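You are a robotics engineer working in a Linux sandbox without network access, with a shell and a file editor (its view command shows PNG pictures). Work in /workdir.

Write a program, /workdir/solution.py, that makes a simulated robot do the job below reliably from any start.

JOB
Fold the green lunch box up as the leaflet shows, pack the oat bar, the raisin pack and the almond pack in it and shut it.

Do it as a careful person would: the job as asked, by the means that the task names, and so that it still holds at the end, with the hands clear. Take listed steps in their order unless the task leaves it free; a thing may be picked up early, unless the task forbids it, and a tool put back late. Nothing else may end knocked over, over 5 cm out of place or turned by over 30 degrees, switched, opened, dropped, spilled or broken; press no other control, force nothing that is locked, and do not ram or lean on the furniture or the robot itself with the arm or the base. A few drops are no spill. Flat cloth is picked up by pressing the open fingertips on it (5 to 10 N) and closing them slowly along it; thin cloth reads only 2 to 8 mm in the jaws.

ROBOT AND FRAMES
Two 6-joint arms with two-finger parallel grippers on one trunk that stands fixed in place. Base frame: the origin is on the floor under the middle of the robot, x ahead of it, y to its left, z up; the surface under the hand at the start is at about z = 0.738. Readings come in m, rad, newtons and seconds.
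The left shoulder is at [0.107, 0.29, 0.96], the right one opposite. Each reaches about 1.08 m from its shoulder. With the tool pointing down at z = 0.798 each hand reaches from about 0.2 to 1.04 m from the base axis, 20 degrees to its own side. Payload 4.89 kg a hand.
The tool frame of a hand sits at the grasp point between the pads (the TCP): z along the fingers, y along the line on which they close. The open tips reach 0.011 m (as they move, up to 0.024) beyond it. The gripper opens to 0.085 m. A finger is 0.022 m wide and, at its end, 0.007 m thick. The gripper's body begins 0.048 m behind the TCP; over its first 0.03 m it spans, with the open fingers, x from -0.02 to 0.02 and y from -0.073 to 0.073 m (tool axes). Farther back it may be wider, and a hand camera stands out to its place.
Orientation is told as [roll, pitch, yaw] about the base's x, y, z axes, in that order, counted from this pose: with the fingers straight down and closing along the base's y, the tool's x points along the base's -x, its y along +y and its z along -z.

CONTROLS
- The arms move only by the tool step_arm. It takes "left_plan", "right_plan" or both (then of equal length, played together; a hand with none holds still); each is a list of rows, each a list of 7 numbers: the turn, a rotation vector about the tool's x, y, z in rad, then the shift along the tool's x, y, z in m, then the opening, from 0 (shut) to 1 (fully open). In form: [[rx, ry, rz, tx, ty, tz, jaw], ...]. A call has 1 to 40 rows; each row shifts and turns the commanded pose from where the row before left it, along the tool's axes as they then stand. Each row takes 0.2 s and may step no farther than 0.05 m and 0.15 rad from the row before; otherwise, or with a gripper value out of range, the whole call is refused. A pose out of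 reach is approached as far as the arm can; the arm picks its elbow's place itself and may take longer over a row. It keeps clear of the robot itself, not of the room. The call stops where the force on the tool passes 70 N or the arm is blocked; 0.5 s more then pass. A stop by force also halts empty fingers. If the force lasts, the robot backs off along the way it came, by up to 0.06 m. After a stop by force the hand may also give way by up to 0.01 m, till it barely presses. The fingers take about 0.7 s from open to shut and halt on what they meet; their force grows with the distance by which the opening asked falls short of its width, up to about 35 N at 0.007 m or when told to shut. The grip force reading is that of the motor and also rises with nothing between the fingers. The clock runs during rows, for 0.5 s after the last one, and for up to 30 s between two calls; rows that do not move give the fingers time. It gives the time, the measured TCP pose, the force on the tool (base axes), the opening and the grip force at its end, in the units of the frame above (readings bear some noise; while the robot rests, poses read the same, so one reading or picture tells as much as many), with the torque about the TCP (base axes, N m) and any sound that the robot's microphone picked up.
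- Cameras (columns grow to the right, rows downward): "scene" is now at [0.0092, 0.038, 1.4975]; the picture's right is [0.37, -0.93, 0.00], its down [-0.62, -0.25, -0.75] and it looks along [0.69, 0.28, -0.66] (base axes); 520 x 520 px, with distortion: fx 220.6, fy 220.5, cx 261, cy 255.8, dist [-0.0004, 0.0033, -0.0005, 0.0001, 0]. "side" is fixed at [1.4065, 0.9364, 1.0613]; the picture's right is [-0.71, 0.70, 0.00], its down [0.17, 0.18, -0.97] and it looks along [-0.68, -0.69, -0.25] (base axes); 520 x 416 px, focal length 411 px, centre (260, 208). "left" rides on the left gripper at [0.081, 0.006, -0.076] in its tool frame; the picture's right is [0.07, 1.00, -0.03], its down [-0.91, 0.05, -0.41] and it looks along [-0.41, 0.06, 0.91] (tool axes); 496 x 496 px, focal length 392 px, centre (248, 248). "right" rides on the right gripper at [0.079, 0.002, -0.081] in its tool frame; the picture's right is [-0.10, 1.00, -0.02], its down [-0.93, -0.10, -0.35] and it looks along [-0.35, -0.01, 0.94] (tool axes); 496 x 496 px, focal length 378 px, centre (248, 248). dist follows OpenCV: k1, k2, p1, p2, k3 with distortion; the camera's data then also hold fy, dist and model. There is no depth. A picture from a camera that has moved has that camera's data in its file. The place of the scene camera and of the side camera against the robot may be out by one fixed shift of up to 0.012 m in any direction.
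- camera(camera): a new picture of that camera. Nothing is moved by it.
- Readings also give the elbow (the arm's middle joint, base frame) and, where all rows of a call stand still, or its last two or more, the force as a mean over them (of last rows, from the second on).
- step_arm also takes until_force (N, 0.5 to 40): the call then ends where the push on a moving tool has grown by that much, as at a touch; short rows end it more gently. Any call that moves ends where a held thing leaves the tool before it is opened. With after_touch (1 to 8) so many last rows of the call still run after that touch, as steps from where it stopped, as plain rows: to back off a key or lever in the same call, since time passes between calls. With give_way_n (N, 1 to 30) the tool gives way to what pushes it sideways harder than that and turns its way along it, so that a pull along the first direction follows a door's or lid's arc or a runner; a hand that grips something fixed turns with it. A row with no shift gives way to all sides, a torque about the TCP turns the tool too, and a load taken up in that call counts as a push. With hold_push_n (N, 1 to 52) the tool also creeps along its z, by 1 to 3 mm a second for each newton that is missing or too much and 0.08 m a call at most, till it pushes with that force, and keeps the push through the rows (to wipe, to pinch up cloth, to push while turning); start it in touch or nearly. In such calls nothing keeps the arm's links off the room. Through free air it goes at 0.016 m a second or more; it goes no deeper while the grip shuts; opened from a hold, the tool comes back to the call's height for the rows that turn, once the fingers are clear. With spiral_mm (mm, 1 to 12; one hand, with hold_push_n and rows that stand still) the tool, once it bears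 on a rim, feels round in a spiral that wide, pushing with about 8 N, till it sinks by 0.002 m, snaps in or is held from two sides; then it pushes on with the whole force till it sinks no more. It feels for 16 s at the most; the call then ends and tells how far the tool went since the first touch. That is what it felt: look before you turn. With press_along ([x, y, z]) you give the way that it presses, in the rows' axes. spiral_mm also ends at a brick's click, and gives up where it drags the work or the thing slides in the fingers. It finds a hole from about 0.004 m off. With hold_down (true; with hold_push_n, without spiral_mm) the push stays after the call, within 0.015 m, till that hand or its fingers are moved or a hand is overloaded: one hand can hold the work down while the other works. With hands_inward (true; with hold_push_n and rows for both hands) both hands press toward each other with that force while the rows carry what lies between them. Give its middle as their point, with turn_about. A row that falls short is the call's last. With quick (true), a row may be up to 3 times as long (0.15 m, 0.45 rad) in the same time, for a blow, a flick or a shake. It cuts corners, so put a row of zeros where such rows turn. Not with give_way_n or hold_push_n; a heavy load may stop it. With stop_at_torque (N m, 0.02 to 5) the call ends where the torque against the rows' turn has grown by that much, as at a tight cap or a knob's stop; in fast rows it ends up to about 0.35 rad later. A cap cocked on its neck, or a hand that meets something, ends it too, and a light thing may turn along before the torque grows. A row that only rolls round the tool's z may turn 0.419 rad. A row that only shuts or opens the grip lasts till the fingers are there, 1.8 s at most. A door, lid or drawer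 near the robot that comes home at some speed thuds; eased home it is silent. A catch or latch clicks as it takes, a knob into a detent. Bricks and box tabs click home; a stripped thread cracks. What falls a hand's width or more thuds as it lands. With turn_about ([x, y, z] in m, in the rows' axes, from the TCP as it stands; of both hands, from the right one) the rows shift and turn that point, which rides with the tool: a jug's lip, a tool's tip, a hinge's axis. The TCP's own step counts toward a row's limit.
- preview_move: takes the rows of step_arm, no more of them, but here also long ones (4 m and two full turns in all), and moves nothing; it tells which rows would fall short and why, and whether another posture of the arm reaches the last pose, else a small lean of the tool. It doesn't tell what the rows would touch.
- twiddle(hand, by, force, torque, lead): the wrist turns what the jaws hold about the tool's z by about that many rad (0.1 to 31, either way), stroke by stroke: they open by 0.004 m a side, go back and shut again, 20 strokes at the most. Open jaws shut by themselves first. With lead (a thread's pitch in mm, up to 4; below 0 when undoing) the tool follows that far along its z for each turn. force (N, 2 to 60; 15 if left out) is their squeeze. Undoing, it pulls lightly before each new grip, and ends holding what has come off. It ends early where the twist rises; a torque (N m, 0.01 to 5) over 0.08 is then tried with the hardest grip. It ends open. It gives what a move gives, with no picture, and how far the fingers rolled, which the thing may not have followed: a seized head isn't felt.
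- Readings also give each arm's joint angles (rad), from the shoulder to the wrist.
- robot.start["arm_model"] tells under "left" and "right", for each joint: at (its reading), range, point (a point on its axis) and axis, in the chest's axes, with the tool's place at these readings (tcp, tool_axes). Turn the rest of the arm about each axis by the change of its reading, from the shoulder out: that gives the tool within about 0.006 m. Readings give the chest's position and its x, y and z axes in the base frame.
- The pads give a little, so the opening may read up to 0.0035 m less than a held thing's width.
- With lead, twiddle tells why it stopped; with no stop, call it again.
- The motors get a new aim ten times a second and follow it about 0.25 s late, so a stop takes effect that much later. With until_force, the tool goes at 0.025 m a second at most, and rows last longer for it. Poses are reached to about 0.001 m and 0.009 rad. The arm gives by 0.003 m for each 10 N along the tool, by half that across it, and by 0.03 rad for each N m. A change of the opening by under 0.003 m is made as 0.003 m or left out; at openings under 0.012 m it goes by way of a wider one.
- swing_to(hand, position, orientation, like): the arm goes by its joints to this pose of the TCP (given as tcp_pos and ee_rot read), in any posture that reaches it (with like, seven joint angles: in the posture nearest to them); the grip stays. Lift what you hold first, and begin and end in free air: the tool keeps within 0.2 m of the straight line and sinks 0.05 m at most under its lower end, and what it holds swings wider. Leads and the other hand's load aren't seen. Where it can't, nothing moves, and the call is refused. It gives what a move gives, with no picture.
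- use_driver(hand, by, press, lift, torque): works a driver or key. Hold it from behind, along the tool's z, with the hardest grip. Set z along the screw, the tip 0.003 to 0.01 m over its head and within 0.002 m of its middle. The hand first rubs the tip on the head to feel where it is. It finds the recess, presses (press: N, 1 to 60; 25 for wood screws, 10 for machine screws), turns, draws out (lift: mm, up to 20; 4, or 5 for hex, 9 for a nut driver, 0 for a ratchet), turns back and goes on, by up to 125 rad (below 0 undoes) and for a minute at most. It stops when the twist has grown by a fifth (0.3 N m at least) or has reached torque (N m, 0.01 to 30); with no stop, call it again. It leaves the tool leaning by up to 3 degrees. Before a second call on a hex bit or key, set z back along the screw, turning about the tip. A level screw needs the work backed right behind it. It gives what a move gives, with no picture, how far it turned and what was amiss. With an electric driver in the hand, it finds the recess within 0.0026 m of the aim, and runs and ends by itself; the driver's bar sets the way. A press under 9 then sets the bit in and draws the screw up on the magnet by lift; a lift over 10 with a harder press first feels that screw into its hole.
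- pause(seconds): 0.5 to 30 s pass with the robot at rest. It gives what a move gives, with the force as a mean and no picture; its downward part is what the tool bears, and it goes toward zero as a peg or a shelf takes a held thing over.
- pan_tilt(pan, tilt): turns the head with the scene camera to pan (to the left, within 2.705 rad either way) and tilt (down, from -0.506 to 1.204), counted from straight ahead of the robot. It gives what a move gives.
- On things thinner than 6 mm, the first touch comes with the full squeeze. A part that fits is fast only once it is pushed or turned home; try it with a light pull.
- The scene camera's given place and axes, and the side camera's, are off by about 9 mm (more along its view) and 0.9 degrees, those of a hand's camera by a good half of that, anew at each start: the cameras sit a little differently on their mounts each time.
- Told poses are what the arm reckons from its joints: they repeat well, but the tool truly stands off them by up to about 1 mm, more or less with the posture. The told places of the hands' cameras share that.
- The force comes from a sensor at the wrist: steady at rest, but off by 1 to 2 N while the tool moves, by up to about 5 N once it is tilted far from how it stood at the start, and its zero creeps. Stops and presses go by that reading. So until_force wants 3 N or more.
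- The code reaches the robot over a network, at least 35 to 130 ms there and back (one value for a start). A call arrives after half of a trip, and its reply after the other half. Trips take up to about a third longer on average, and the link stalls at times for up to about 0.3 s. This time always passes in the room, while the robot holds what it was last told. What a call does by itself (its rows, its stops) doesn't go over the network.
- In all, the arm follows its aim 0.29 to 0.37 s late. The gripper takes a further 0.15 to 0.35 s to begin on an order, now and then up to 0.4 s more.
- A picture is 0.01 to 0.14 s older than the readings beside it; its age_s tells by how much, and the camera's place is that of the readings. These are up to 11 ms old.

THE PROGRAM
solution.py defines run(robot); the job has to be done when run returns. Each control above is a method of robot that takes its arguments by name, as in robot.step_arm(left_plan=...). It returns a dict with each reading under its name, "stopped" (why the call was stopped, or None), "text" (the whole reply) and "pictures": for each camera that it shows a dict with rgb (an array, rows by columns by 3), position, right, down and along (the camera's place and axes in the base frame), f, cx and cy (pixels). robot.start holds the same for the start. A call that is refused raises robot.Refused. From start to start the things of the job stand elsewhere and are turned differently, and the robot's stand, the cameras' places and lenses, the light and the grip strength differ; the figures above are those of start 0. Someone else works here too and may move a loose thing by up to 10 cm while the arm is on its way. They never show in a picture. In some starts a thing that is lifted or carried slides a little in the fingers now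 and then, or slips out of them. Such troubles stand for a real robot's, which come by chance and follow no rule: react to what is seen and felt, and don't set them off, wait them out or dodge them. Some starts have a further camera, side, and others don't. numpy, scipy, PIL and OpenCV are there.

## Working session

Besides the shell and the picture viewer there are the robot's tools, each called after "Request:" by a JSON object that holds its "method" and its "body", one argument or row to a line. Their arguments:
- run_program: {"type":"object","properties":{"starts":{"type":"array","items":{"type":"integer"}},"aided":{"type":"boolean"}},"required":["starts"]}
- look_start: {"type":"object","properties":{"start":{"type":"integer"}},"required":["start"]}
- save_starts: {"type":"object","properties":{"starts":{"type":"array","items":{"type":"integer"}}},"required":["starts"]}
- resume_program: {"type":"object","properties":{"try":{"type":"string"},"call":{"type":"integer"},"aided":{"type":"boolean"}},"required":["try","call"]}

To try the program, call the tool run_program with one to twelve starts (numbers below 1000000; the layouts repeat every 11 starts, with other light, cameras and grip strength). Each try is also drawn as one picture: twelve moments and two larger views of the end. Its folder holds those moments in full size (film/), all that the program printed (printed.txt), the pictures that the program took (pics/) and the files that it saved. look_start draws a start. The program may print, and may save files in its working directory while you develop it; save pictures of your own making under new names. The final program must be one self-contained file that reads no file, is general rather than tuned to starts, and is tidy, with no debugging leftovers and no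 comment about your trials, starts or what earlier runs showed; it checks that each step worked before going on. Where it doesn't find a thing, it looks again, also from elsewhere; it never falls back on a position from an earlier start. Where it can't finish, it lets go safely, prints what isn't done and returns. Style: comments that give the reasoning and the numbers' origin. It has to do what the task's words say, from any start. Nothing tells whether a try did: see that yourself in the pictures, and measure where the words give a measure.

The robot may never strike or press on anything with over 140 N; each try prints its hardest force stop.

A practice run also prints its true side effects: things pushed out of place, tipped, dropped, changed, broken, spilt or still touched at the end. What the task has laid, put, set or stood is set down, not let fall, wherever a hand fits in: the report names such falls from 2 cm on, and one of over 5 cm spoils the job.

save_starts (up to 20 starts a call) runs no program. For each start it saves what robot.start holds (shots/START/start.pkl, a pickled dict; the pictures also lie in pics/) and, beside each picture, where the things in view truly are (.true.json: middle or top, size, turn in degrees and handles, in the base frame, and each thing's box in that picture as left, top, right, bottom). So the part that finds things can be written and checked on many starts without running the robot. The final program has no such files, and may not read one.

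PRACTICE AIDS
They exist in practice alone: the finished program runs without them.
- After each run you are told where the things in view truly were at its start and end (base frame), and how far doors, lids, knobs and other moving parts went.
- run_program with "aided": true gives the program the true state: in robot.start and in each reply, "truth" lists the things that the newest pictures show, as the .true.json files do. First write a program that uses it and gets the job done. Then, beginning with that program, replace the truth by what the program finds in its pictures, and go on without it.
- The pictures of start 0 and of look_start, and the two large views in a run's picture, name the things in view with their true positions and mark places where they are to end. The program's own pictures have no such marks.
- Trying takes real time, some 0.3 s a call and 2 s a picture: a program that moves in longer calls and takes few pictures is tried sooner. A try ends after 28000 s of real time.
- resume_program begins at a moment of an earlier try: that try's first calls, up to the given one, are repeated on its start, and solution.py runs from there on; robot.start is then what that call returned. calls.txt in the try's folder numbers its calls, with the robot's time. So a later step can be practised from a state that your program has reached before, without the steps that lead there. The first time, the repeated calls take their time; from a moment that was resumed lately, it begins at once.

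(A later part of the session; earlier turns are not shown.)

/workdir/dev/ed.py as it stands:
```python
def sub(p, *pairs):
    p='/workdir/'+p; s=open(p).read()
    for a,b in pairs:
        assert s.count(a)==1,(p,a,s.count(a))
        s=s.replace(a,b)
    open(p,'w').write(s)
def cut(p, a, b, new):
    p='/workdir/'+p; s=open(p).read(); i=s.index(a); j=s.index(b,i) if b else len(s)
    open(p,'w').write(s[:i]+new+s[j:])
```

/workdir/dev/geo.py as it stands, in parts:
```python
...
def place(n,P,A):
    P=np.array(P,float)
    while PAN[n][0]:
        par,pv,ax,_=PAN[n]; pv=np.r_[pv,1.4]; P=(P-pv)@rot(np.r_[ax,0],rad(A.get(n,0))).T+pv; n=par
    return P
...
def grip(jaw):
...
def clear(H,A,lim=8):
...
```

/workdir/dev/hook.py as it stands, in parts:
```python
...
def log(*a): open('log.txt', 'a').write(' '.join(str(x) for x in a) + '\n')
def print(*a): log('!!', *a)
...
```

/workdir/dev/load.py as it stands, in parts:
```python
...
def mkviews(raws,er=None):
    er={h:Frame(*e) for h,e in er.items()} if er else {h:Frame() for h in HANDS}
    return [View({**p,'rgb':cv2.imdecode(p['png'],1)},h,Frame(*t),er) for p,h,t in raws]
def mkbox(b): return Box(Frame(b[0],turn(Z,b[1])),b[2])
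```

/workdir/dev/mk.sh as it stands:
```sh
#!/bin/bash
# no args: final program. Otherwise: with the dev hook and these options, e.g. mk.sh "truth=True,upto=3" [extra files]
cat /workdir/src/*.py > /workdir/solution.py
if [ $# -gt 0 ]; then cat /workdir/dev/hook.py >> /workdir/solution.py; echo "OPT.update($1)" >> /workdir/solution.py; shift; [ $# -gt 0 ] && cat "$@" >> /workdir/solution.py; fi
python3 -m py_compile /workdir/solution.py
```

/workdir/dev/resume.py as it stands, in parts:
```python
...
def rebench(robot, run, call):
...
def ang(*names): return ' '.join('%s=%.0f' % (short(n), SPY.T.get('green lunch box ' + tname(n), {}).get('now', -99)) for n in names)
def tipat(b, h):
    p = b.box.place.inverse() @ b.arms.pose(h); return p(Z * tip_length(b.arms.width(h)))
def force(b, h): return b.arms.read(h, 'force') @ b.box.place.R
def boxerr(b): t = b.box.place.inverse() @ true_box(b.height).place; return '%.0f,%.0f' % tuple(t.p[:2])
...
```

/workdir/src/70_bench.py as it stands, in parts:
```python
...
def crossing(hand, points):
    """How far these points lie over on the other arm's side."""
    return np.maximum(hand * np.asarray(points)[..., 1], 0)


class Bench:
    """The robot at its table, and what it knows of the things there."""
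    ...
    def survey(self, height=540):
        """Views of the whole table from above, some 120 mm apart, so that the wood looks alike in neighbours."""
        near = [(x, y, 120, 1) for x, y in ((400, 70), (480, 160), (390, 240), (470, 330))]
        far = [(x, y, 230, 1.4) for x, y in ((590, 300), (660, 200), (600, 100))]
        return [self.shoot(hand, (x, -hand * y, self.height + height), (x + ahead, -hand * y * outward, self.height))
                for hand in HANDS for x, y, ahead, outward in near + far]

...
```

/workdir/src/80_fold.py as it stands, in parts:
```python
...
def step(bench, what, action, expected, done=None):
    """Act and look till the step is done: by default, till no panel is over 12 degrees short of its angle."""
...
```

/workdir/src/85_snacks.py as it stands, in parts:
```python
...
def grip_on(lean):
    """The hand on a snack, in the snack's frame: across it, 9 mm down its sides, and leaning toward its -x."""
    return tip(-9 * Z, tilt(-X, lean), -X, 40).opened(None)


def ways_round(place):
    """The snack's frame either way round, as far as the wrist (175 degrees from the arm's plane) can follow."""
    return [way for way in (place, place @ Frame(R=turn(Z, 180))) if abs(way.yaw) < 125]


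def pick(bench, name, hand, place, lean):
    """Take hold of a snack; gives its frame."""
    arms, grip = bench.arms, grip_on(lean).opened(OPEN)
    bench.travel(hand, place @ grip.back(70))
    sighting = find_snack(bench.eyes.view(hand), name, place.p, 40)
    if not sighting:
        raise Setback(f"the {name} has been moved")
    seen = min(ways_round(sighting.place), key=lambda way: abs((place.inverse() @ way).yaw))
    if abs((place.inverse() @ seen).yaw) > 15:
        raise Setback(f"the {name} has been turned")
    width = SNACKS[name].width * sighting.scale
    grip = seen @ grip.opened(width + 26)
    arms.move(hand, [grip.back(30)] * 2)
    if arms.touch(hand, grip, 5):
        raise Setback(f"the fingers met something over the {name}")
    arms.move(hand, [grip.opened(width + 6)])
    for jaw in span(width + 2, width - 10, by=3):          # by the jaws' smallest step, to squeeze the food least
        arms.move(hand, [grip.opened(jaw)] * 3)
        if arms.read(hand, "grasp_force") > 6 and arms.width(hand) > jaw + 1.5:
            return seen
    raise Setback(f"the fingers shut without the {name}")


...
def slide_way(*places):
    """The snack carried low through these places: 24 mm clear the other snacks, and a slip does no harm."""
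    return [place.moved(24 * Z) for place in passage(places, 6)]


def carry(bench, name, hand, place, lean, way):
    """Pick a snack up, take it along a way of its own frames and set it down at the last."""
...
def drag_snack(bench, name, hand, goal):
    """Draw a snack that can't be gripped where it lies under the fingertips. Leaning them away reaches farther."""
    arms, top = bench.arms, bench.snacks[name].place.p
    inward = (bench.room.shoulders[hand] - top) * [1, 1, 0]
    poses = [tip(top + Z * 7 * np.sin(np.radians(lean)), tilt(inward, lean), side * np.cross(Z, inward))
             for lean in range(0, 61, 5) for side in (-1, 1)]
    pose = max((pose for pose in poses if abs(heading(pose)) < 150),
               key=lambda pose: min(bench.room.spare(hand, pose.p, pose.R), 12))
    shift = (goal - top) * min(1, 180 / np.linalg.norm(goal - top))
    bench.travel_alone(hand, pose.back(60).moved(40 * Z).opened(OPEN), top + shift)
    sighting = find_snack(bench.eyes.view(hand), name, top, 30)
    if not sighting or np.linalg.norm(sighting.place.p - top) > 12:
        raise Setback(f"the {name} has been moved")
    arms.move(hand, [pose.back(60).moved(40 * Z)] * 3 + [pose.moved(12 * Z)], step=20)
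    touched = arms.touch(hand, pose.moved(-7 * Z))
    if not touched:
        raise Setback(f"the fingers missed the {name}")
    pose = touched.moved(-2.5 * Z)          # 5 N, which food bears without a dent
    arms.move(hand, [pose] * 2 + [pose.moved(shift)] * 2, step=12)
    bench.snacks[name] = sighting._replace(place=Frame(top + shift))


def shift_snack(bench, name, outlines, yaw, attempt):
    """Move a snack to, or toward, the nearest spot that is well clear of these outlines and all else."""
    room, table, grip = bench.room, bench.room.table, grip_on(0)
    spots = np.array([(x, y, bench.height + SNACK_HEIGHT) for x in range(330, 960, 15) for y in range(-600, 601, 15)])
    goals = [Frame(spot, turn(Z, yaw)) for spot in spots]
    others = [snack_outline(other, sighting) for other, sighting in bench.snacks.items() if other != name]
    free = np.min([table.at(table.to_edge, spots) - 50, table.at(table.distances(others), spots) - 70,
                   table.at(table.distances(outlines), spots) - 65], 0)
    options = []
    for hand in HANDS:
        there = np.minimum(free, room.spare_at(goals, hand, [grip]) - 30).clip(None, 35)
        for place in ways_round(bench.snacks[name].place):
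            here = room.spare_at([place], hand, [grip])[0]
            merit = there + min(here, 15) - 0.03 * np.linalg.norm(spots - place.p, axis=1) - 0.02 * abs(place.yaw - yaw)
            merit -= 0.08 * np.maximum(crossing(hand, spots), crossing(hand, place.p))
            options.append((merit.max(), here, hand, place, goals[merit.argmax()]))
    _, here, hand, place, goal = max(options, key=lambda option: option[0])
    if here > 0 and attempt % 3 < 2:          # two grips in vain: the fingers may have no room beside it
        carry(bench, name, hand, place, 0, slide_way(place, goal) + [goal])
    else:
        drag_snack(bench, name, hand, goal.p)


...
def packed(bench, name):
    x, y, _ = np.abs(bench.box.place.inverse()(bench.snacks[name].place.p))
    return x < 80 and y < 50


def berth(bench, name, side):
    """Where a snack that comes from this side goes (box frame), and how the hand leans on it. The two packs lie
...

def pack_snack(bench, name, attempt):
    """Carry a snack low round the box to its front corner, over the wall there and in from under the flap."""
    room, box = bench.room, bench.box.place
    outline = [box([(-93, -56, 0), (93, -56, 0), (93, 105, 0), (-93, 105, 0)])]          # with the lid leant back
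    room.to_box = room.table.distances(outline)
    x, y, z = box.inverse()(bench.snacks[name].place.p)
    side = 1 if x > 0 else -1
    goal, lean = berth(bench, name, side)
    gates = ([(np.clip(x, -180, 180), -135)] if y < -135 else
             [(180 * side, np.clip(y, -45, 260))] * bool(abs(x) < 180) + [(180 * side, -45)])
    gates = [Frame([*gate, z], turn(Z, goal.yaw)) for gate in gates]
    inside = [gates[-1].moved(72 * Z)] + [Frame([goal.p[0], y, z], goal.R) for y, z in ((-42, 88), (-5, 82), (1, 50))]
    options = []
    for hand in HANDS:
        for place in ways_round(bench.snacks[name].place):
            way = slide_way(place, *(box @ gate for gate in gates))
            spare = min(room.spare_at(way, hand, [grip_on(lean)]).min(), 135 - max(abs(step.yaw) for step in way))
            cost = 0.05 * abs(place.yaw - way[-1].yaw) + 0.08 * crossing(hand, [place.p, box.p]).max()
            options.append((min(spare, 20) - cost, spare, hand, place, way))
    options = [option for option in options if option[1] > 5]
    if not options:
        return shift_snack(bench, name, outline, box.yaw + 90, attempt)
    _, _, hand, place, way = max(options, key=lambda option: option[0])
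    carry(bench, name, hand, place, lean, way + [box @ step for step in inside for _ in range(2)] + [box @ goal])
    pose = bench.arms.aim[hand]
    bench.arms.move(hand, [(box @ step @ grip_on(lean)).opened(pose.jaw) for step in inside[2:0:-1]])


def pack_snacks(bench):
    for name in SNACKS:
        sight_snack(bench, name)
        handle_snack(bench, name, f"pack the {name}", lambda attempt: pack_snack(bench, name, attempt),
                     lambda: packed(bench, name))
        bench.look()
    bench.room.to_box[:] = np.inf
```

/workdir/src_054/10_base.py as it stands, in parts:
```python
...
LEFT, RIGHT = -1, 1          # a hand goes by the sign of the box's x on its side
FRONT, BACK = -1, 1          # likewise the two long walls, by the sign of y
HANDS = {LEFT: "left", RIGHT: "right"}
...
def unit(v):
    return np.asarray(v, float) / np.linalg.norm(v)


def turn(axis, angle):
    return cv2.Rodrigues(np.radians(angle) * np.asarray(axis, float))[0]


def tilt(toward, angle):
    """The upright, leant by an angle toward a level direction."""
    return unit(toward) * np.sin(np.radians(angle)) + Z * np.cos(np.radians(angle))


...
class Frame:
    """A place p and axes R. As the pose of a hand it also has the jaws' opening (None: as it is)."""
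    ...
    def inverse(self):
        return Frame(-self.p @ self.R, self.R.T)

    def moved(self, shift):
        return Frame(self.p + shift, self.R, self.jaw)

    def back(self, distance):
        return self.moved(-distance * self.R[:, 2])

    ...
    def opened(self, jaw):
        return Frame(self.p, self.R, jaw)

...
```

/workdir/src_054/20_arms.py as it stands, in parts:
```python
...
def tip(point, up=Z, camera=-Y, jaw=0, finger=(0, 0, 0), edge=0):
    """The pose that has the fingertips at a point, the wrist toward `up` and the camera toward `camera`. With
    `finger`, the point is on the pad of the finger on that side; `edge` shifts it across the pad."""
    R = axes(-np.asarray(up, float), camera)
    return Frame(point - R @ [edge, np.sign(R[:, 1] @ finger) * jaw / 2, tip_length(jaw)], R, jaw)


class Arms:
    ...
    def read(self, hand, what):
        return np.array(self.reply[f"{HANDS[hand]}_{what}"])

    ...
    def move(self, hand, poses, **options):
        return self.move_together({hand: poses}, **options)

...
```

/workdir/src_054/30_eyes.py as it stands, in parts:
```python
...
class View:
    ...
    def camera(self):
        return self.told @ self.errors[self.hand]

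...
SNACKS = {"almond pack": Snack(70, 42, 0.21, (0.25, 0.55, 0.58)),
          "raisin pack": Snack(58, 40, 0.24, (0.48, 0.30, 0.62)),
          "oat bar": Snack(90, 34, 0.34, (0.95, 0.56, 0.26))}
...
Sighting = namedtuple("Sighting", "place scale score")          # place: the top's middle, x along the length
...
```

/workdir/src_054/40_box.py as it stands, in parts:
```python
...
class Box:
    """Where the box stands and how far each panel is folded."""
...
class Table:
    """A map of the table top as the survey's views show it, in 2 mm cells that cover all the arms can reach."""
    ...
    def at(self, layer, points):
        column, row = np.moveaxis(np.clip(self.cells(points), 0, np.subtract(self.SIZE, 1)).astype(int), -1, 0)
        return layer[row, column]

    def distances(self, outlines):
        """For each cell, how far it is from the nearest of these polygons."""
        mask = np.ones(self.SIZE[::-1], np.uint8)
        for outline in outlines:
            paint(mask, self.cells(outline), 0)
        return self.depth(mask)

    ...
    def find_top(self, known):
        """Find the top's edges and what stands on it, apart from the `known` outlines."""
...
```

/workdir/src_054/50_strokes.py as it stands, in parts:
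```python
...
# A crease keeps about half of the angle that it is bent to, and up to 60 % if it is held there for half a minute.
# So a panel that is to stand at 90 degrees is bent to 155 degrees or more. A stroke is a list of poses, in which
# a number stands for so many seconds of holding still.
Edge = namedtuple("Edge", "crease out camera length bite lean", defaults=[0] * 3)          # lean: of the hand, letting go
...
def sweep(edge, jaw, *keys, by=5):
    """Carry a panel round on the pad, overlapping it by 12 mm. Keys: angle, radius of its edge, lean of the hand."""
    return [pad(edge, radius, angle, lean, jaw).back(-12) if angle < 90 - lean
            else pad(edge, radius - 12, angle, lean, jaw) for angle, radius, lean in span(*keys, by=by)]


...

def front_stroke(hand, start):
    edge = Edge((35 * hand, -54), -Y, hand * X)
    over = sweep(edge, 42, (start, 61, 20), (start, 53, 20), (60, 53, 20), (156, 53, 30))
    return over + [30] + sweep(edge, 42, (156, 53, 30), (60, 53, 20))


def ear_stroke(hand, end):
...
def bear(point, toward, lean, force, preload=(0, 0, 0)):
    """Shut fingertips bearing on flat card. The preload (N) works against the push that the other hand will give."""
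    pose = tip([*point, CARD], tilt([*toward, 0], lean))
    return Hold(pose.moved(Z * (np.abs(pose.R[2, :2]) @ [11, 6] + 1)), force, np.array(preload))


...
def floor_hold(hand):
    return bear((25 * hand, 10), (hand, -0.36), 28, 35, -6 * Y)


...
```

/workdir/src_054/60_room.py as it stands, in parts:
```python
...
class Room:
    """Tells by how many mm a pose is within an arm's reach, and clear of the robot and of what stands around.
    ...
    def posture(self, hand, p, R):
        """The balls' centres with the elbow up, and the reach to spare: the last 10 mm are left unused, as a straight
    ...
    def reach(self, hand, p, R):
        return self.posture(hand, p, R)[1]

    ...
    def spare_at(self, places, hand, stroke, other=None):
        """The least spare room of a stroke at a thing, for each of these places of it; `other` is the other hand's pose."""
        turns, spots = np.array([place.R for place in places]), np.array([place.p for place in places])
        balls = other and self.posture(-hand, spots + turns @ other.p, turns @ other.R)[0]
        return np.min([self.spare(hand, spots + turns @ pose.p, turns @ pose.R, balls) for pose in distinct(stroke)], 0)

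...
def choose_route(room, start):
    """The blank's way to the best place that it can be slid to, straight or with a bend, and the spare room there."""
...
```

```bash
cd /workdir && grep -n "fw=" runs/055_start113/log.txt runs/054_start3/log.txt runs/046_start5/log.txt| cut -c1-150; grep -B3 "passed its limit" runs/046_start5/log.txt | cut -c1-150;  python3 - <<'E'
import pickle
F=pickle.load(open('/workdir/runs/055_start113/fits.pkl','rb'))
print([(f['n'],len(f['views'])) for f in F][:22])
E
```

```text
runs/055_start113/log.txt:17:183 fit4 q0.98 mv -1,1,1 err 0,1,-0 fw=23/24
runs/055_start113/log.txt:18:204 fit4 q0.98 mv -2,1,2 err -0,1,0 fw=84/84
runs/054_start3/log.txt:11:161 fit4 q0.98 mv -0,1,1 err 1,0,1 fw=22/22
runs/054_start3/log.txt:12:182 fit4 q0.98 mv -1,1,2 err 0,0,0 fw=84/84
10 [167.1   0.4  37.9] F [ 6.9 -0.9  1.1] w61.6 H [-3.5 -3.4 29.8] row=1 rwt=15 riw=15 0,0
17 [148.3   0.5  59. ] F [3.7 0.5 4. ] w61.2 H [-2.7 -3.  29.7] row=-0 rwt=15 riw=46 0,0
99 [177.8   0.2  38.3] F [-1.2  0.7 -0.7] w60.4 H [-2.4 -3.  29.3] row=-0 rwt=4 riw=20 0,0
   >> 25 ['stopped in row 7 (right hand): the force on the tool passed its limit at 80 N (the readings are from after the']
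[(33, 3), (39, 2), (39, 3), (100, 2), (100, 2), (108, 2), (108, 2), (116, 2), (116, 2), (124, 2), (124, 2), (132, 2), (132, 2), (146, 8), (162, 4), (164, 1), (169, 1), (183, 4), (185, 1), (190, 1), (204, 4), (206, 1)]
```

```bash
cd /workdir && cat > /tmp/x.py <<'E'
def run(robot):
    b = rebench(robot, '055_start113', 191)
    hand = RIGHT
    stroke = front_stroke(hand, np.clip(b.box.angles['wall', FRONT] - 8, 18, 50))
    poses = stroke[:stroke.index(30)]
    more = sweep(Edge((35 * hand, -54), -Y, hand * X), 42, (158, 53, 30), (162, 53, 30), by=2)
    log('n', len(poses), 'L', tipat(b, LEFT), force(b, LEFT), 'R', tipat(b, RIGHT))
    for part in [poses[:4], poses[4:7], poses[7:12], poses[12:22], poses[22:26], poses[26:28], poses[28:29], poses[29:30], poses[30:31], poses[31:]] + [[m] for m in more]:
        try: b.arms.move(hand, [b.box.place @ p for p in part])
        except Setback as e: log('stop', str(e)[:60])
        log('L', tipat(b, LEFT), force(b, LEFT), 1000 * b.arms.read(LEFT, 'moment') @ b.box.place.R, 'R', tipat(b, RIGHT), force(b, RIGHT), ang(('wall', FRONT)), boxerr(b))
    SPY.camera(camera='left')
E
dev/mk.sh "truth=False" dev/resume.py /tmp/x.py
```

```text
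(no output)
```

Request:
{"method": "resume_program", "body": {
  "try": "055_start113",
  "call": 191,
  "aided": true
}}

```text
start 113: the program ran to its end; ended at 444 s after 17 calls; force stops 0; side effects: lunch box is still touched; lunch box front is still touched; picture: runs/062_start113/film.png
truly, at the start (base frame, m): green lunch box middle [0.76, -0.322, 0.737], turned -3.0 degrees; oat bar middle [0.578, -0.046, 0.744], turned 111.0 degrees; green lunch box inside top [0.761, -0.318, 0.739], turned -3.0 degrees; raisin pack middle [0.494, -0.141, 0.744], turned -176.0 degrees; almond pack middle [1.115, -0.377, 0.744], turned 0.0 degrees; green lunch box left front ear middle [0.646, -0.397, 0.737], turned to 0.0 degrees (shut 90.0, open 0.0); green lunch box left inner wall middle [0.581, -0.313, 0.737], turned to -0.0 degrees (shut 90.0, open 0.0); green lunch box left wall top middle [0.611, -0.315, 0.737], turned to -0.0 degrees (shut 90.0, open 0.0); green lunch box left lid wing middle [0.669, -0.155, 0.737], turned to 0.0 degrees (shut 90.0, open 0.0); green lunch box left outer wall middle [0.642, -0.316, 0.737], turned to 0.0 degrees (shut 90.0, open 0.0); green lunch box front wall middle [0.757, -0.403, 0.737], turned to -0.0 degrees (shut 90.0, open 0.0); green lunch box tuck flap middle [0.772, -0.084, 0.737], turned to 0.0 degrees (shut 90.0, open 0.0); green lunch box left back ear middle [0.653, -0.236, 0.737], turned to 0.0 degrees (shut 90.0, open 0.0); green lunch box lid middle [0.768, -0.16, 0.737], turned to 0.0 degrees (shut 90.0, open 0.0); leaflet middle [0.868, 0.122, 0.868], turned 13.0 degrees; green lunch box back wall middle [0.764, -0.24, 0.737], turned to -0.0 degrees (shut 90.0, open 0.0)
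truly, at the end (base frame, m): green lunch box middle [0.546, -0.214, 0.737], turned -61.0 degrees; oat bar middle [0.542, 0.09, 0.744], turned 25.0 degrees; green lunch box inside top [0.549, -0.212, 0.738], turned -61.0 degrees; raisin pack middle [0.329, 0.0, 0.744], turned -155.0 degrees; almond pack middle [1.115, -0.377, 0.744], turned 0.0 degrees; green lunch box front wall middle [0.517, -0.23, 0.754], turned to 141.4 degrees (shut 90.0, open 0.0); green lunch box right front ear middle [0.567, -0.328, 0.758], turned to -13.8 degrees (shut 90.0, open 0.0); green lunch box left front ear middle [0.459, -0.136, 0.758], turned to -13.8 degrees (shut 90.0, open 0.0); green lunch box left outer wall middle [0.488, -0.11, 0.737], turned to 0.0 degrees (shut 90.0, open 0.0); green lunch box back wall middle [0.617, -0.174, 0.737], turned to 0.1 degrees (shut 90.0, open 0.0); green lunch box right outer wall middle [0.604, -0.317, 0.737], turned to 0.2 degrees (shut 90.0, open 0.0); green lunch box left back ear middle [0.561, -0.078, 0.737], turned to 0.1 degrees (shut 90.0, open 0.0); green lunch box left wall top middle [0.472, -0.083, 0.737], turned to -0.0 degrees (shut 90.0, open 0.0); green lunch box right wall top middle [0.619, -0.344, 0.737], turned to 0.0 degrees (shut 90.0, open 0.0); green lunch box right back ear middle [0.67, -0.271, 0.737], turned to 0.1 degrees (shut 90.0, open 0.0); green lunch box left inner wall middle [0.458, -0.057, 0.737], turned to -0.0 degrees (shut 90.0, open 0.0)
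truly, parts that move: green lunch box left front ear turns from 90 (shut) to 0 (open) degrees: 0 at the start, -13.8 to 0 on the way, -13.8 at the end; green lunch box left inner wall turns from 90 (shut) to 0 (open) degrees: -0 at the start, -0 to -0 on the way, -0 at the end; green lunch box left wall top turns from 90 (shut) to 0 (open) degrees: -0 at the start, -0 to -0 on the way, -0 at the end; green lunch box left lid wing turns from 90 (shut) to 0 (open) degrees: 0 at the start, 0 to 0 on the way, 0 at the end; green lunch box left outer wall turns from 90 (shut) to 0 (open) degrees: 0 at the start, 0 to 0.1 on the way, 0 at the end; green lunch box front wall turns from 90 (shut) to 0 (open) degrees: -0 at the start, -0 to 141.4 on the way, 141.4 at the end; green lunch box tuck flap turns from 90 (shut) to 0 (open) degrees: 0 at the start, 0 to 0 on the way, 0 at the end; green lunch box left back ear turns from 90 (shut) to 0 (open) degrees: 0 at the start, 0 to 0.1 on the way, 0.1 at the end
```

```bash
cd /workdir && cat runs/062_start113/log.txt; ls runs/062_start113/pics
```

```text
n 32 L [-24.7   9.2   5.3] [-3.8  0.1 34.2] R [ 36.3 -88.1  13.9]
L [-24.7   9.2   5.3] [-3.9 -0.  33.8] [-159.7 -468.5    0. ] R [ 35.3 -79.5  16.1] [ 2.3 -1.9 -1.4] fw=25 1,-1
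L [-24.7   9.2   5.3] [-3.8  0.3 33.9] [-213.4 -463.7  -30. ] R [ 34.7 -73.4  28. ] [ 2.  -3.1 -1.5] fw=38 1,-1
L [-24.7   9.2   5.3] [-3.9 -0.2 34.6] [-172.9 -428.2   10. ] R [ 34.8 -58.7  41.8] [-0.6 -3.8 -3.5] fw=59 1,-1
L [-24.7   9.2   5.3] [-3.6  0.2 34.7] [-203.8 -378.7  -10. ] R [ 34.9 -24.7  50.3] [ 2.8 -5.6 -1.5] fw=105 1,-1
L [-24.7   9.2   5.3] [-3.5  0.4 34.3] [-240.  -427.7  -40. ] R [ 35.  -12.5  45.7] [ 2.8 -5.9  0.3] fw=124 1,-1
L [-24.7   9.2   5.3] [-3.3  0.1 34.3] [-199.5 -392.2    0. ] R [34.9 -6.9 41.6] [ 0.8 -5.7  2.4] fw=135 1,-0
L [-24.6   9.2   5.4] [-1.6  1.8 34. ] [-110.6 -482.2   10. ] R [35.  -5.5 40.5] [ 2.3 -7.   5.4] fw=137 1,-0
L [-24.6   9.2   5.3] [-1.   3.5 32.9] [-299.  -565.9 -170. ] R [34.8 -4.8 40.4] [  0.9 -12.9  11.1] fw=138 1,-0
L [-24.5   9.2   5.3] [-1.   3.9 33. ] [-424.8 -636.6 -340. ] R [34.7 -4.8 40.1] [  3.5 -16.3  16.5] fw=138 1,-0
L [-24.7  10.2   5. ] [-4.3  6.  35.5] [-415.8 -641.2 -440. ] R [34.9 -4.9 36.5] [  3.2 -22.   15.8] fw=140 1,1
L [-24.7  10.5   5. ] [-3.3  7.  35.6] [-361.7 -578.9 -380. ] R [34.8 -4.8 34.7] [  3.6 -23.   14.9] fw=140 1,1
L [-25.   11.2   5.2] [-4.7  8.4 34.8] [-291.1 -704.6 -390. ] R [35.  -3.6 32.7] [  3.4 -21.8  11.9] fw=141 0,3
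L [-24.9  11.6   5.2] [-4.4  9.4 35. ] [-263.7 -628.8 -320. ] R [35.2 -3.9 31.4] [  3.7 -22.3  11.2] fw=141 0,3
229_left.json
229_left.png
230_right.json
230_right.png
245_left.json
245_left.png
```

```bash
cd /workdir && python3 - <<'E'
exec(open('/workdir/dev/ed.py').read())
sub('src/50_strokes.py',("""def front_stroke(hand, start):
    edge = Edge((35 * hand, -54), -Y, hand * X)
    over = sweep(edge, 42, (start, 61, 20), (start, 53, 20), (60, 53, 20), (156, 53, 30))
    return over + [30] + sweep(edge, 42, (156, 53, 30), (60, 53, 20))
""","""def front_stroke(hand, start):
    \"\"\"Beyond 145 degrees the wall's edge would wedge against the fingers that hold the floor.\"\"\"
    edge = Edge((35 * hand, -54), -Y, hand * X)
    over = sweep(edge, 42, (start, 61, 20), (start, 53, 20), (60, 53, 20), (143, 53, 29))
    return over + [30] + sweep(edge, 42, (143, 53, 29), (60, 53, 20))
"""),("bear((25 * hand, 10), (hand, -0.36)","bear((25 * hand, 15), (hand, -0.36)"),
("is bent to 155 degrees or more.","is bent to 140 degrees or more."))
E
grep -h " pick " runs/054*/log.txt runs/055*/log.txt | awk '{gsub(/[\[,\]]/,""); printf "%.0f:%s/%s/%s ", $11*1000, $5, $7, $9}' | fold -w 200
```

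```text
38:33.9/38.0/14 41:37.6/40.4/10 38:35.6/38.0/7 36:33.8/33.6/30 36:31.0/34.0/13 45:41.3/44.6/20 45:41.0/43.2/11 40:36.7/39.2/14 32:28.8/31.7/13 45:39.7/44.0/12 45:39.4/44.0/13 39:35.7/38.8/9 35:31.5/33
.5/6 39:35.9/38.4/6 32:28.7/31.6/8 43:40.7/42.4/11 32:28.9/31.2/14 40:36.9/39.3/7 36:32.8/35.3/8 40:35.2/38.9/14 39:37.0/38.9/7 36:32.8/34.7/8 39:36.9/38.8/7 39:36.1/38.8/9 38:33.1/37.2/14 31:29.0/30.
8/7 37:31.8/34.4/12 44:39.2/43.6/19 41:38.2/40.9/11 37:29.7/34.4/19 38:33.1/37.2/12 45:41.1/44.8/9 38:33.7/37.2/10 34:30.5/32.9/6 32:29.7/31.6/9 42:38.1/41.6/18 41:37.5/40.4/17 41:37.9/40.8/14 32:27.1
/30.8/22 40:36.7/39.9/7 42:38.4/41.4/9 40:36.2/39.9/9 32:26.9/31.2/12 39:35.3/38.4/12 32:28.3/31.2/11 39:35.4/38.4/12 40:35.4/39.9/20 32:28.9/31.2/10 43:38.0/42.3/16 32:24.8/27.1/8 32:24.5/26.9/11 32:
23.4/26.9/15 40:35.3/38.8/14 36:31.8/34.8/12 40:37.7/39.2/6 39:36.9/39.2/6 36:31.9/34.8/12 36:30.9/34.8/13 39:34.7/38.4/10 39:34.7/38.7/10 38:31.9/37.1/16 31:28.4/30.7/7 37:32.8/36.0/10 44:39.5/43.6/1
3 38:34.3/37.1/11 45:40.7/44.5/14 38:34.2/37.1/11 34:30.5/32.6/10 32:27.4/31.2/12 42:38.0/41.6/10 41:38.3/40.8/7 32:28.9/31.2/8 40:35.0/39.7/13 42:38.4/41.6/11 40:36.3/40.3/11 32:27.4/31.2/11 45:41.3/
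44.5/8 45:40.0/44.5/12 39:35.8/38.7/10 35:31.1/33.5/7 38:34.7/38.1/7 41:36.3/40.3/6 38:32.2/37.8/12 36:29.1/34.9/11 39:34.8/38.4/8 32:25.9/31.2/11 39:33.4/38.4/11 39:33.6/38.4/11 39:33.4/38.4/10 39:34
```

```bash
cd /workdir && python3 - <<'E'
exec(open('/workdir/dev/ed.py').read())
sub('src/85_snacks.py',("""        arms.move(hand, [grip.opened(jaw)] * 3)
        if arms.read(hand, "grasp_force") > 6""","""        arms.move(hand, [grip.opened(jaw)] * 14)          # they may overshoot, and take 3 s to settle
        if arms.read(hand, "grasp_force") > 6"""))
E
dev/mk.sh; cat dev/load.py; tail -22 runs/055_start112/log.txt | cut -c1-130; head -8 runs/055_start112/log.txt | cut -c1-200;  grep -v fit runs/055_start105/log.txt | cut -c1-150 | head -12
```

```text
import sys,glob,time,pickle
for f in sorted(glob.glob('/workdir/src/*.py')): exec(open(f).read())
np.set_printoptions(precision=1,suppress=True,linewidth=200)
h_=open('/workdir/dev/hook.py').read(); exec(h_[h_.index('def tname'):h_.index('class Spy')])
def mkviews(raws,er=None):
    er={h:Frame(*e) for h,e in er.items()} if er else {h:Frame() for h in HANDS}
    return [View({**p,'rgb':cv2.imdecode(p['png'],1)},h,Frame(*t),er) for p,h,t in raws]
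def mkbox(b): return Box(Frame(b[0],turn(Z,b[1])),b[2])
   >> 416 ['heard: click, click']
425 fit4 q0.96 mv 0,0,-0 err 0,0,-0 row=90/90 rwt=93/95 riw=89/86
443 fit4 q0.96 mv 0,-1,0 err -1,0,-0 llw=92/92
461 fit4 q0.96 mv -0,1,0 err 0,1,0 rlw=93/92
479 fit4 q0.95 mv -1,-1,0 err 0,0,-0 tf=66/66
495 fit4 q0.96 mv -2,-1,0 err 0,1,0 l=-13/-13 tf=56/56
498 alm box 129,-206,16 yaw 84 s0.92 q0.98 err 0,-0 tilt 0
507 pick right jaw 33.4 w 38.4 F 11 [0.065, 0.039, 0.015]
512 alm box 128,-207,16 yaw 90 s0.92 q0.98 err -0,-1 tilt 0
521 pick right jaw 33.6 w 38.4 F 11 [0.065, 0.039, 0.015]
526 alm box 128,-207,16 yaw 90 s0.93 q0.98 err 0,0 tilt 0
533 alm box 128,-207,16 yaw 90 s0.92 q0.98 err 0,-0 tilt 0
542 pick right jaw 33.4 w 38.4 F 10 [0.065, 0.039, 0.015]
547 alm box 129,-206,16 yaw 90 s0.92 q0.97 err 2,0 tilt 0
556 pick right jaw 34.2 w 38.4 F 9 [0.065, 0.039, 0.015]
561 alm box 129,-205,16 yaw 91 s0.92 q0.97 err 0,-1 tilt 0
568 alm box 129,-207,16 yaw 91 s0.92 q0.98 err 0,-1 tilt 0
!! pack the almond pack: the fingers shut without the almond pack
580 alm box 46,-252,16 yaw 91 s0.92 q0.98 err 1,-0 tilt 0
587 alm box 53,-190,16 yaw 91 s0.92 q0.98 err 0,-0 tilt 0
!! Giving up, as could not pack the almond pack. Not done: pack the snacks, shut the lid.
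end 588 calls 1494.3 s; real 1772 cpu 121
place 3 29 [ 540.  -192.   732.9] -70 ear:57,37 side:57,57 roll:30,56 wing:57,56 flap:-55,37 back:-47,50 push:-42,29 front:17,57 lid:50,27 tuck:42,57 look:57,57,53,57 [0.733, 0.736]
48 pick right jaw 34.8 w 38.4 F 8 [0.065, 0.039, 0.015]
53 alm box -355,-16,16 yaw 6 s0.93 q0.98 err 1,-9 tilt 0
62 pick right jaw 25.9 w 31.2 F 11 [0.085, 0.032, 0.016]
67 oat box -381,178,16 yaw 7 s0.96 q0.96 err 6,-7 tilt 0
116 fit8 q0.98 mv -10,4,0 err 1,-0,0 
119 alm box 131,-202,16 yaw 87 s0.93 q0.97 err 0,-0 tilt 0
121 rai box 330,394,16 yaw -75 s1.03 q0.96 err 1,-1 tilt 0
place 2 34 [564.    0.  734.9] -110 ear:57,57 side:57,57 roll:57,57 wing:45,57 flap:-57,38 back:-54,40 push:-42,57 front:57,52 lid:50,57 tuck:57,57 lo
49 pick right jaw 32.8 w 36.0 F 10 [0.097, 0.037, 0.015]
54 oat box 418,301,16 yaw 92 s1.09 q0.96 err -5,3 tilt 0
97 alm box -662,158,16 yaw -16 s1.05 q0.94 err 0,-1 tilt 0
99 rai box -509,417,16 yaw 77 s1.05 q0.95 err -1,1 tilt 0
102 oat box 90,368,16 yaw 89 s1.10 q0.96 err -0,0 tilt 0
   >> 382 ['heard: click, click']
   >> 416 ['heard: click, click']
498 alm box -676,109,16 yaw -13 s1.05 q0.94 err 0,-1 tilt 0
506 pick left jaw 39.5 w 43.6 F 13 [0.074, 0.044, 0.016]
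513 alm box -33,6,19 yaw -90 s1.04 q0.95 err 1,-0 tilt 0
524 rai box -540,379,16 yaw 80 s1.03 q0.94 err -0,0 tilt 0
```

```bash
cd /workdir && cat > dev/packmap.py <<'E'
# map of where a snack can be packed from directly
exec(open('/workdir/dev/load.py').read())
def getroom(f):
    c='/tmp/room_'+f.split('/')[-1]+'.pkl'; D=pickle.load(open(f+'/survey.pkl','rb')); room=Room(D['start']); tb=room.table=Table([],D['height'])
    if not glob.glob(c):
        tb=room.table=Table(mkviews(D['views']),D['height']); tb.find_top(D['known']); g=choose_route(room,mkbox(D['box']).place)[0][-1]; pickle.dump((tb.to_edge,tb.to_obstacle,g.p,g.R),open(c,'wb'))
    tb.to_edge,tb.to_obstacle,*g=pickle.load(open(c,'rb')); return room,Frame(*g)
E
cat > /tmp/t.py <<'E'
exec(open('/workdir/dev/packmap.py').read())
room,box=getroom('runs/055_start112')
outline = [box([(-93, -56, 0), (93, -56, 0), (93, 105, 0), (-93, 105, 0)])]
room.to_box = room.table.distances(outline)
for p in ((128,-207),(128,-170),(128,-135),(53,-190),(53,-135),(180,-45)):
  for h in HANDS:
    g=box@Frame([*p,40],turn(Z,90))@grip_on(22); B,re=room.posture(h,g.p,g.R); r=room.RADII; tb=room.table
    print(p,h,g.p,'reach %d obs %d box %d plate %d'%(re,(np.hypot(tb.at(tb.to_obstacle,B),(B[:,2]-box.p[2]-350).clip(0))-r).min(),(np.hypot(tb.at(room.to_box,B),(B[:,2]-box.p[2]-350).clip(0))-r).min(),(np.hypot((B[:,0]-160).clip(0),(B[:,2]-812).clip(0))-r).min()))
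room,box=getroom('runs/055_start105')
top=np.array([1202,338,751.]); inward=(room.shoulders[LEFT]-top)*[1,1,0]
for lean in (40,50,55,60,65,70):
    p=tip(top + Z * 7 * np.sin(np.radians(lean)), tilt(inward, lean), np.cross(Z, inward)); print(lean,room.reach(LEFT,p.p,p.R))
E
python3 /tmp/t.py; grep "reach" runs/055_start105/log.txt | head -3 | cut -c1-250; grep -n "SNACKS = " -A6 src/*.py | cut -c1-200
```

```text
(128, -207) -1 [ 381.3 -386.   784.8] reach 46 obs 426 box 69 plate 57
(128, -207) 1 [ 381.3 -386.   784.8] reach -64 obs 513 box 121 plate 57
(128, -170) -1 [ 416.1 -373.3  784.8] reach 48 obs 398 box 38 plate 57
(128, -170) 1 [ 416.1 -373.3  784.8] reach -23 obs 482 box 85 plate 57
(128, -135) -1 [ 449.  -361.3  784.8] reach 48 obs 371 box 8 plate 57
(128, -135) 1 [ 449.  -361.3  784.8] reach 14 obs 453 box 52 plate 57
(53, -190) -1 [ 371.6 -309.7  784.8] reach 123 obs 396 box 54 plate 57
(53, -190) 1 [ 371.6 -309.7  784.8] reach -59 obs 472 box 99 plate 57
(53, -135) -1 [ 423.3 -290.9  784.8] reach 124 obs 351 box 10 plate 57
(53, -135) 1 [ 423.3 -290.9  784.8] reach 4 obs 420 box 45 plate 57
(180, -45) -1 [ 551.3 -379.4  784.8] reach -9 obs 314 box -55 plate 57
(180, -45) 1 [ 551.3 -379.4  784.8] reach 123 obs 406 box 30 plate 57
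40 -82.95930635085858
50 -66.53167643753875
55 -62.456443067701
60 -61.25767744286168
65 -62.96158994135931
70 -67.5422958373274
   >> 533 ['left hand out of reach, approached as far as the arm can: row 5 (row 5: joint 3 at its end (1 is at the should']
!! pack the raisin pack: the arm stopped: out of reach
   >> 538 ['left hand out of reach, approached as far as the arm can: row 4 (row 4: joint 3 at its end (1 is at the should']
src/30_eyes.py:67:SNACKS = {"almond pack": Snack(70, 42, 0.21, (0.25, 0.55, 0.58)),
src/30_eyes.py-68-          "raisin pack": Snack(58, 40, 0.24, (0.48, 0.30, 0.62)),
src/30_eyes.py-69-          "oat bar": Snack(90, 34, 0.34, (0.95, 0.56, 0.26))}
src/30_eyes.py-70-SNACK_HEIGHT = 16
src/30_eyes.py-71-Sighting = namedtuple("Sighting", "place scale score")          # place: the top's middle, x along the length
src/30_eyes.py-72-
src/30_eyes.py-73-
```

```bash
cd /workdir && tail -28 runs/055_start105/log.txt | cut -c1-140; python3 - <<'E'
exec(open('/workdir/dev/packmap.py').read())
room,box=getroom('runs/055_start105'); print(room.shoulders)
F=pickle.load(open('runs/055_start105/fits.pkl','rb')); print([(f['n'],f['got'][0][:2].round(),round(f['got'][1])) for f in F if len(f['views'])>3][::4])
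E
grep -h "rai box" runs/054_start6/log.txt | head -3; cat shots/6/*.true.json 2>/dev/null | grep -o '"name": "raisin pack"[^}]*' | head -1 | cut -c1-200
```

```text
513 alm box -33,6,19 yaw -90 s1.04 q0.95 err 1,-0 tilt 0
521 fit4 q0.95 mv -0,0,0 err 0,1,0 
524 rai box -540,379,16 yaw 80 s1.03 q0.94 err -0,0 tilt 0
!! pack the raisin pack: the fingers missed the raisin pack
530 rai box -559,463,16 yaw 79 s1.03 q0.94 err -1,1 tilt 0
   >> 533 ['left hand out of reach, approached as far as the arm can: row 5 (row 5: joint 3 at its end (1 is at the should']
!! pack the raisin pack: the arm stopped: out of reach
535 rai box -559,464,16 yaw 79 s1.03 q0.94 err -1,0 tilt 0
   >> 538 ['left hand out of reach, approached as far as the arm can: row 4 (row 4: joint 3 at its end (1 is at the should']
!! pack the raisin pack: the arm stopped: out of reach
540 rai box -559,463,16 yaw 79 s1.03 q0.94 err -1,0 tilt 0
   >> 543 ['left hand out of reach, approached as far as the arm can: row 5 (row 5: joint 3 at its end (1 is at the should']
!! pack the raisin pack: the arm stopped: out of reach
545 rai box -559,463,16 yaw 79 s1.03 q0.94 err -1,1 tilt 0
   >> 548 ['left hand out of reach, approached as far as the arm can: row 4 (row 4: joint 3 at its end (1 is at the should']
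!! pack the raisin pack: the arm stopped: out of reach
550 rai box -558,463,16 yaw 79 s1.03 q0.94 err -1,0 tilt 0
   >> 553 ['left hand out of reach, approached as far as the arm can: row 5 (row 5: joint 3 at its end (1 is at the should']
!! pack the raisin pack: the arm stopped: out of reach
555 rai box -559,464,16 yaw 79 s1.03 q0.95 err -1,1 tilt 0
   >> 558 ['left hand out of reach, approached as far as the arm can: row 4 (row 4: joint 3 at its end (1 is at the should']
!! pack the raisin pack: the arm stopped: out of reach
560 rai box -559,464,16 yaw 79 s1.03 q0.94 err -1,0 tilt 0
   >> 563 ['left hand out of reach, approached as far as the arm can: row 4 (row 4: joint 3 at its end (1 is at the should']
!! pack the raisin pack: the arm stopped: out of reach
565 rai box -559,463,16 yaw 79 s1.03 q0.95 err -1,1 tilt 0
!! Giving up, as could not pack the raisin pack. Not done: pack the snacks, shut the lid.
end 566 calls 1508.7 s; real 1719 cpu 112
{-1: array([ 60.1, 420.2, 959.9]), 1: array([  60.1, -419.8,  959.9])}
[(94, array([555.,   8.]), -109), (173, array([557.,   6.]), -112), (255, array([557.,   6.]), -113), (336, array([557.,   6.]), -113), (414, array([558.,   5.]), -113), (479, array([558.,   4.]), -113)]
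100 rai box -510,427,16 yaw 76 s1.05 q0.94 err 1,-1 tilt 0
525 rai box -518,421,16 yaw 77 s1.04 q0.94 err 1,-0 tilt 0
532 rai box -465,250,16 yaw 76 s1.05 q0.96 err 1,-0 tilt 0
```

```bash
cd /workdir && python3 - <<'E'
exec(open('/workdir/dev/ed.py').read())
p='src/85_snacks.py'
sub(p,('''    """Draw a snack that can't be gripped where it lies under the fingertips. Leaning them away reaches farther."""
    arms, top = bench.arms, bench.snacks[name].place.p
    inward = (bench.room.shoulders[hand] - top) * [1, 1, 0]
    poses = [tip(top + Z * 7 * np.sin(np.radians(lean)), tilt(inward, lean), side * np.cross(Z, inward))
             for lean in range(0, 61, 5) for side in (-1, 1)]
''','''    """Draw a snack that can't be gripped where it lies under the fingertips. They reach farther if they lean away,
    and farther still if they go only 14 mm over its near edge."""
    arms, top = bench.arms, bench.snacks[name].place.p
    inward = unit((bench.room.shoulders[hand] - top) * [1, 1, 0])
    to_edge = 0.5 / np.max(np.abs(inward @ bench.snacks[name].place.R[:, :2]) / SNACKS[name][:2])
    poses = [tip(point + Z * 7 * np.sin(np.radians(lean)), tilt(inward, lean), side * np.cross(Z, inward))
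             for point in (top, top + (to_edge - 14) * inward) for lean in range(0, 61, 5) for side in (-1, 1)]
'''),
('''def shift_snack(bench, name, outlines, yaw, attempt):
    """Move a snack to, or toward, the nearest spot that is well clear of these outlines and all else."""
''','''def shift_snack(bench, name, outlines, yaw, attempt, suits=lambda goal: True):
    """Move a snack to, or toward, the nearest spot that suits and is well clear of these outlines and all else."""
'''),
('''            options.append((merit.max(), here, hand, place, goals[merit.argmax()]))
    _, here, hand, place, goal = max(options, key=lambda option: option[0])
''','''            options += [(merit[i], here, hand, place, goals[i]) for i in np.argsort(-merit)[:300]]
    options.sort(key=lambda option: -option[0])
    _, here, hand, place, goal = next((option for option in options if suits(option[-1])), options[0])
'''))
cut(p,'def pack_snack(bench','def pack_snacks(bench','''Route = namedtuple("Route", "merit hand place lean way")


def route_in(bench, name, start):
    """The best route, if any, for a snack that lies at this place: low round the box to its front corner, over the
    wall there and in from under the flap."""
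    box = bench.box.place
    x, y, z = box.inverse()(start.p)
    side = 1 if x > 0 else -1
    goal, lean = berth(bench, name, side)
    gates = ([(np.clip(x, -180, 180), -135)] if y < -135 else
             [(180 * side, np.clip(y, -45, 260))] * bool(abs(x) < 180) + [(180 * side, -45)])
    gates = [Frame([*gate, z], turn(Z, goal.yaw)) for gate in gates]
    over = [gates[-1].moved(72 * Z)] + [Frame([goal.p[0], y, z], goal.R) for y, z in ((-42, 88), (-5, 82), (1, 50))]
    inside = [box @ step for step in over for _ in range(2)] + [box @ goal]
    routes = []
    for hand in HANDS:
        for place in ways_round(start):
            way = slide_way(place, *(box @ gate for gate in gates))
            spare = min(bench.room.spare_at(way, hand, [grip_on(lean)]).min(), 135 - max(abs(step.yaw) for step in way))
            cost = 0.05 * abs(place.yaw - way[-1].yaw) + 0.08 * crossing(hand, [place.p, box.p]).max()
            if spare > 5:
                routes.append(Route(min(spare, 20) - cost, hand, place, lean, way + inside))
    return max(routes, key=lambda route: route.merit, default=None)


def pack_snack(bench, name, attempt):
    """Lay a snack in the box, or first bring it to where there is a route from."""
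    room, box, start = bench.room, bench.box.place, bench.snacks[name].place
    outline = [box([(-93, -56, 0), (93, -56, 0), (93, 105, 0), (-93, 105, 0)])]          # with the lid leant back
    room.to_box = room.table.distances(outline)

    def suits(goal):
        gaps = room.table.at(room.to_box, np.linspace(start.p, goal.p, 20))
        return gaps.min() >= min(gaps[0], 65) and route_in(bench, name, goal)

    route = route_in(bench, name, start)
    if not route:
        return shift_snack(bench, name, outline, box.yaw + 90, attempt, suits)
    carry(bench, name, route.hand, route.place, route.lean, route.way)
    bench.arms.move(route.hand, [step @ grip_on(route.lean) for step in route.way[-4:-7:-2]])          # out as it came


''')
E
sed -n '/^def pack_snack(/,$p' src/85_snacks.py | tail -14; cat dev/ed.py
```

```text
        return shift_snack(bench, name, outline, box.yaw + 90, attempt, suits)
    carry(bench, name, route.hand, route.place, route.lean, route.way)
    bench.arms.move(route.hand, [step @ grip_on(route.lean) for step in route.way[-4:-7:-2]])          # out as it came


def pack_snacks(bench):
    for name in SNACKS:
        sight_snack(bench, name)
        handle_snack(bench, name, f"pack the {name}", lambda attempt: pack_snack(bench, name, attempt),
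                     lambda: packed(bench, name))
        bench.look()
    bench.room.to_box[:] = np.inf


def sub(p, *pairs):
    p='/workdir/'+p; s=open(p).read()
    for a,b in pairs:
        assert s.count(a)==1,(p,a,s.count(a))
        s=s.replace(a,b)
    open(p,'w').write(s)
def cut(p, a, b, new):
    p='/workdir/'+p; s=open(p).read(); i=s.index(a); j=s.index(b,i) if b else len(s)
    open(p,'w').write(s[:i]+new+s[j:])
```

```bash
cd /workdir && cat > dev/test_pack.py <<'E'
exec(open('/workdir/dev/packmap.py').read())
from multiprocessing import Pool
def one(f):
    global carry, drag_snack
    room,box0=getroom(f); tb=room.table; rng=np.random.default_rng(1); out=[]; cnt={}
    class A:
        def move(s,*a,**k): pass
    b=Bench.__new__(Bench); b.room=room; b.height=box0.p[2]; b.arms=A()
    tr=[]
    def carry(b,name,hand,place,lean,way):
        b.snacks[name]=b.snacks[name]._replace(place=way[-1]); g=tb.at(room.to_box,[w.p for w in way])
        tr.append('C' if lean else 'c' if g.min()>=min(g[0],50) else 'X')
    def drag_snack(b,name,hand,goal):
        top=b.snacks[name].place; sh=(goal-top.p)*min(1,180/max(1,np.linalg.norm(goal-top.p))); b.snacks[name]=b.snacks[name]._replace(place=top.moved(sh))
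        g=tb.at(room.to_box,np.linspace(top.p,top.p+sh,9)); o=tb.at(tb.to_obstacle,np.linspace(top.p,top.p+sh,9)); tr.append('Y' if g.min()<min(g[0],45) else 'O' if o.min()<min(o[0],30) else 'd')
    n=0
    while n<60:
        box=box0@Frame([*rng.uniform(-6,6,2),0],turn(Z,rng.uniform(-5,5)))
        p=np.array([rng.uniform(300,1130),rng.uniform(-600,600),b.height+16]); q=box.inverse()(p)
        if tb.at(tb.to_edge,p)<30 or tb.at(tb.to_obstacle,p)<50 or (abs(q[0])<135 and -100<q[1]<150) or min(np.linalg.norm((p-s)[:2]) for s in room.shoulders.values())>1070: continue
        n+=1; name=list(SNACKS)[n%3]; b.box=Box(box); b.snacks={k:Sighting(Frame([0,0,0]),1,1) for k in SNACKS}; b.snacks[name]=Sighting(Frame(p,turn(Z,rng.uniform(-180,180))),1,1); tr.clear()
        for a in range(8):
            pack_snack(b,name,a)
            if packed(b,name): break
        t=''.join(tr); cnt[t]=cnt.get(t,0)+1
        if t[-1]!='C' or set(t)&set('XYO'): out.append('%s(%d,%d)%s'%(name[0],q[0],q[1],t))
    return '%s %s %d %s %s'%(f.split('_')[-1],box0.p[:2],box0.yaw,cnt,' '.join(out[:6]))
with Pool(6) as P:
    for r in P.map(one,sys.argv[1:]): print(r)
E
time python3 dev/test_pack.py runs/055_start1{01,02,03,04,05,06,07,08,09,10} runs/054_start1
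```

```text
start101 [ 540. -192.] -70 {'dddcC': 2, 'C': 33, 'dcC': 3, 'cC': 8, 'dC': 11, 'ddC': 3} 
start102 [ 540. -216.] -65 {'dddcC': 1, 'dC': 15, 'dcC': 9, 'C': 26, 'ddC': 3, 'cC': 6} 
start103 [528.  48.] -115 {'C': 48, 'cC': 6, 'dC': 5, 'dcC': 1} 
start104 [576.  12.] -110 {'C': 44, 'cC': 3, 'dC': 12, 'dcC': 1} 
start105 [564.   0.] -110 {'C': 46, 'dC': 11, 'cC': 3} 
start106 [576. -48.] -105 {'dC': 15, 'C': 44, 'dcC': 1} 
start107 [552. 156.] -110 {'C': 39, 'dcC': 8, 'cC': 4, 'dC': 9} 
start108 [564. -48.] -105 {'C': 44, 'dC': 13, 'dcC': 2, 'cC': 1} 
start109 [540.   0.] -75 {'C': 46, 'cC': 8, 'dC': 6} 
start110 [540. -24.] -100 {'C': 45, 'dC': 11, 'cC': 3, 'dcC': 1} 
start1 [528.   0.] -80 {'C': 47, 'cC': 8, 'dC': 5} 
real	0m57.900s
user	1m46.242s
sys	0m4.204s
```

```bash
cd /workdir
dev/mk.sh "truth=False"
```

```text
(no output)
```

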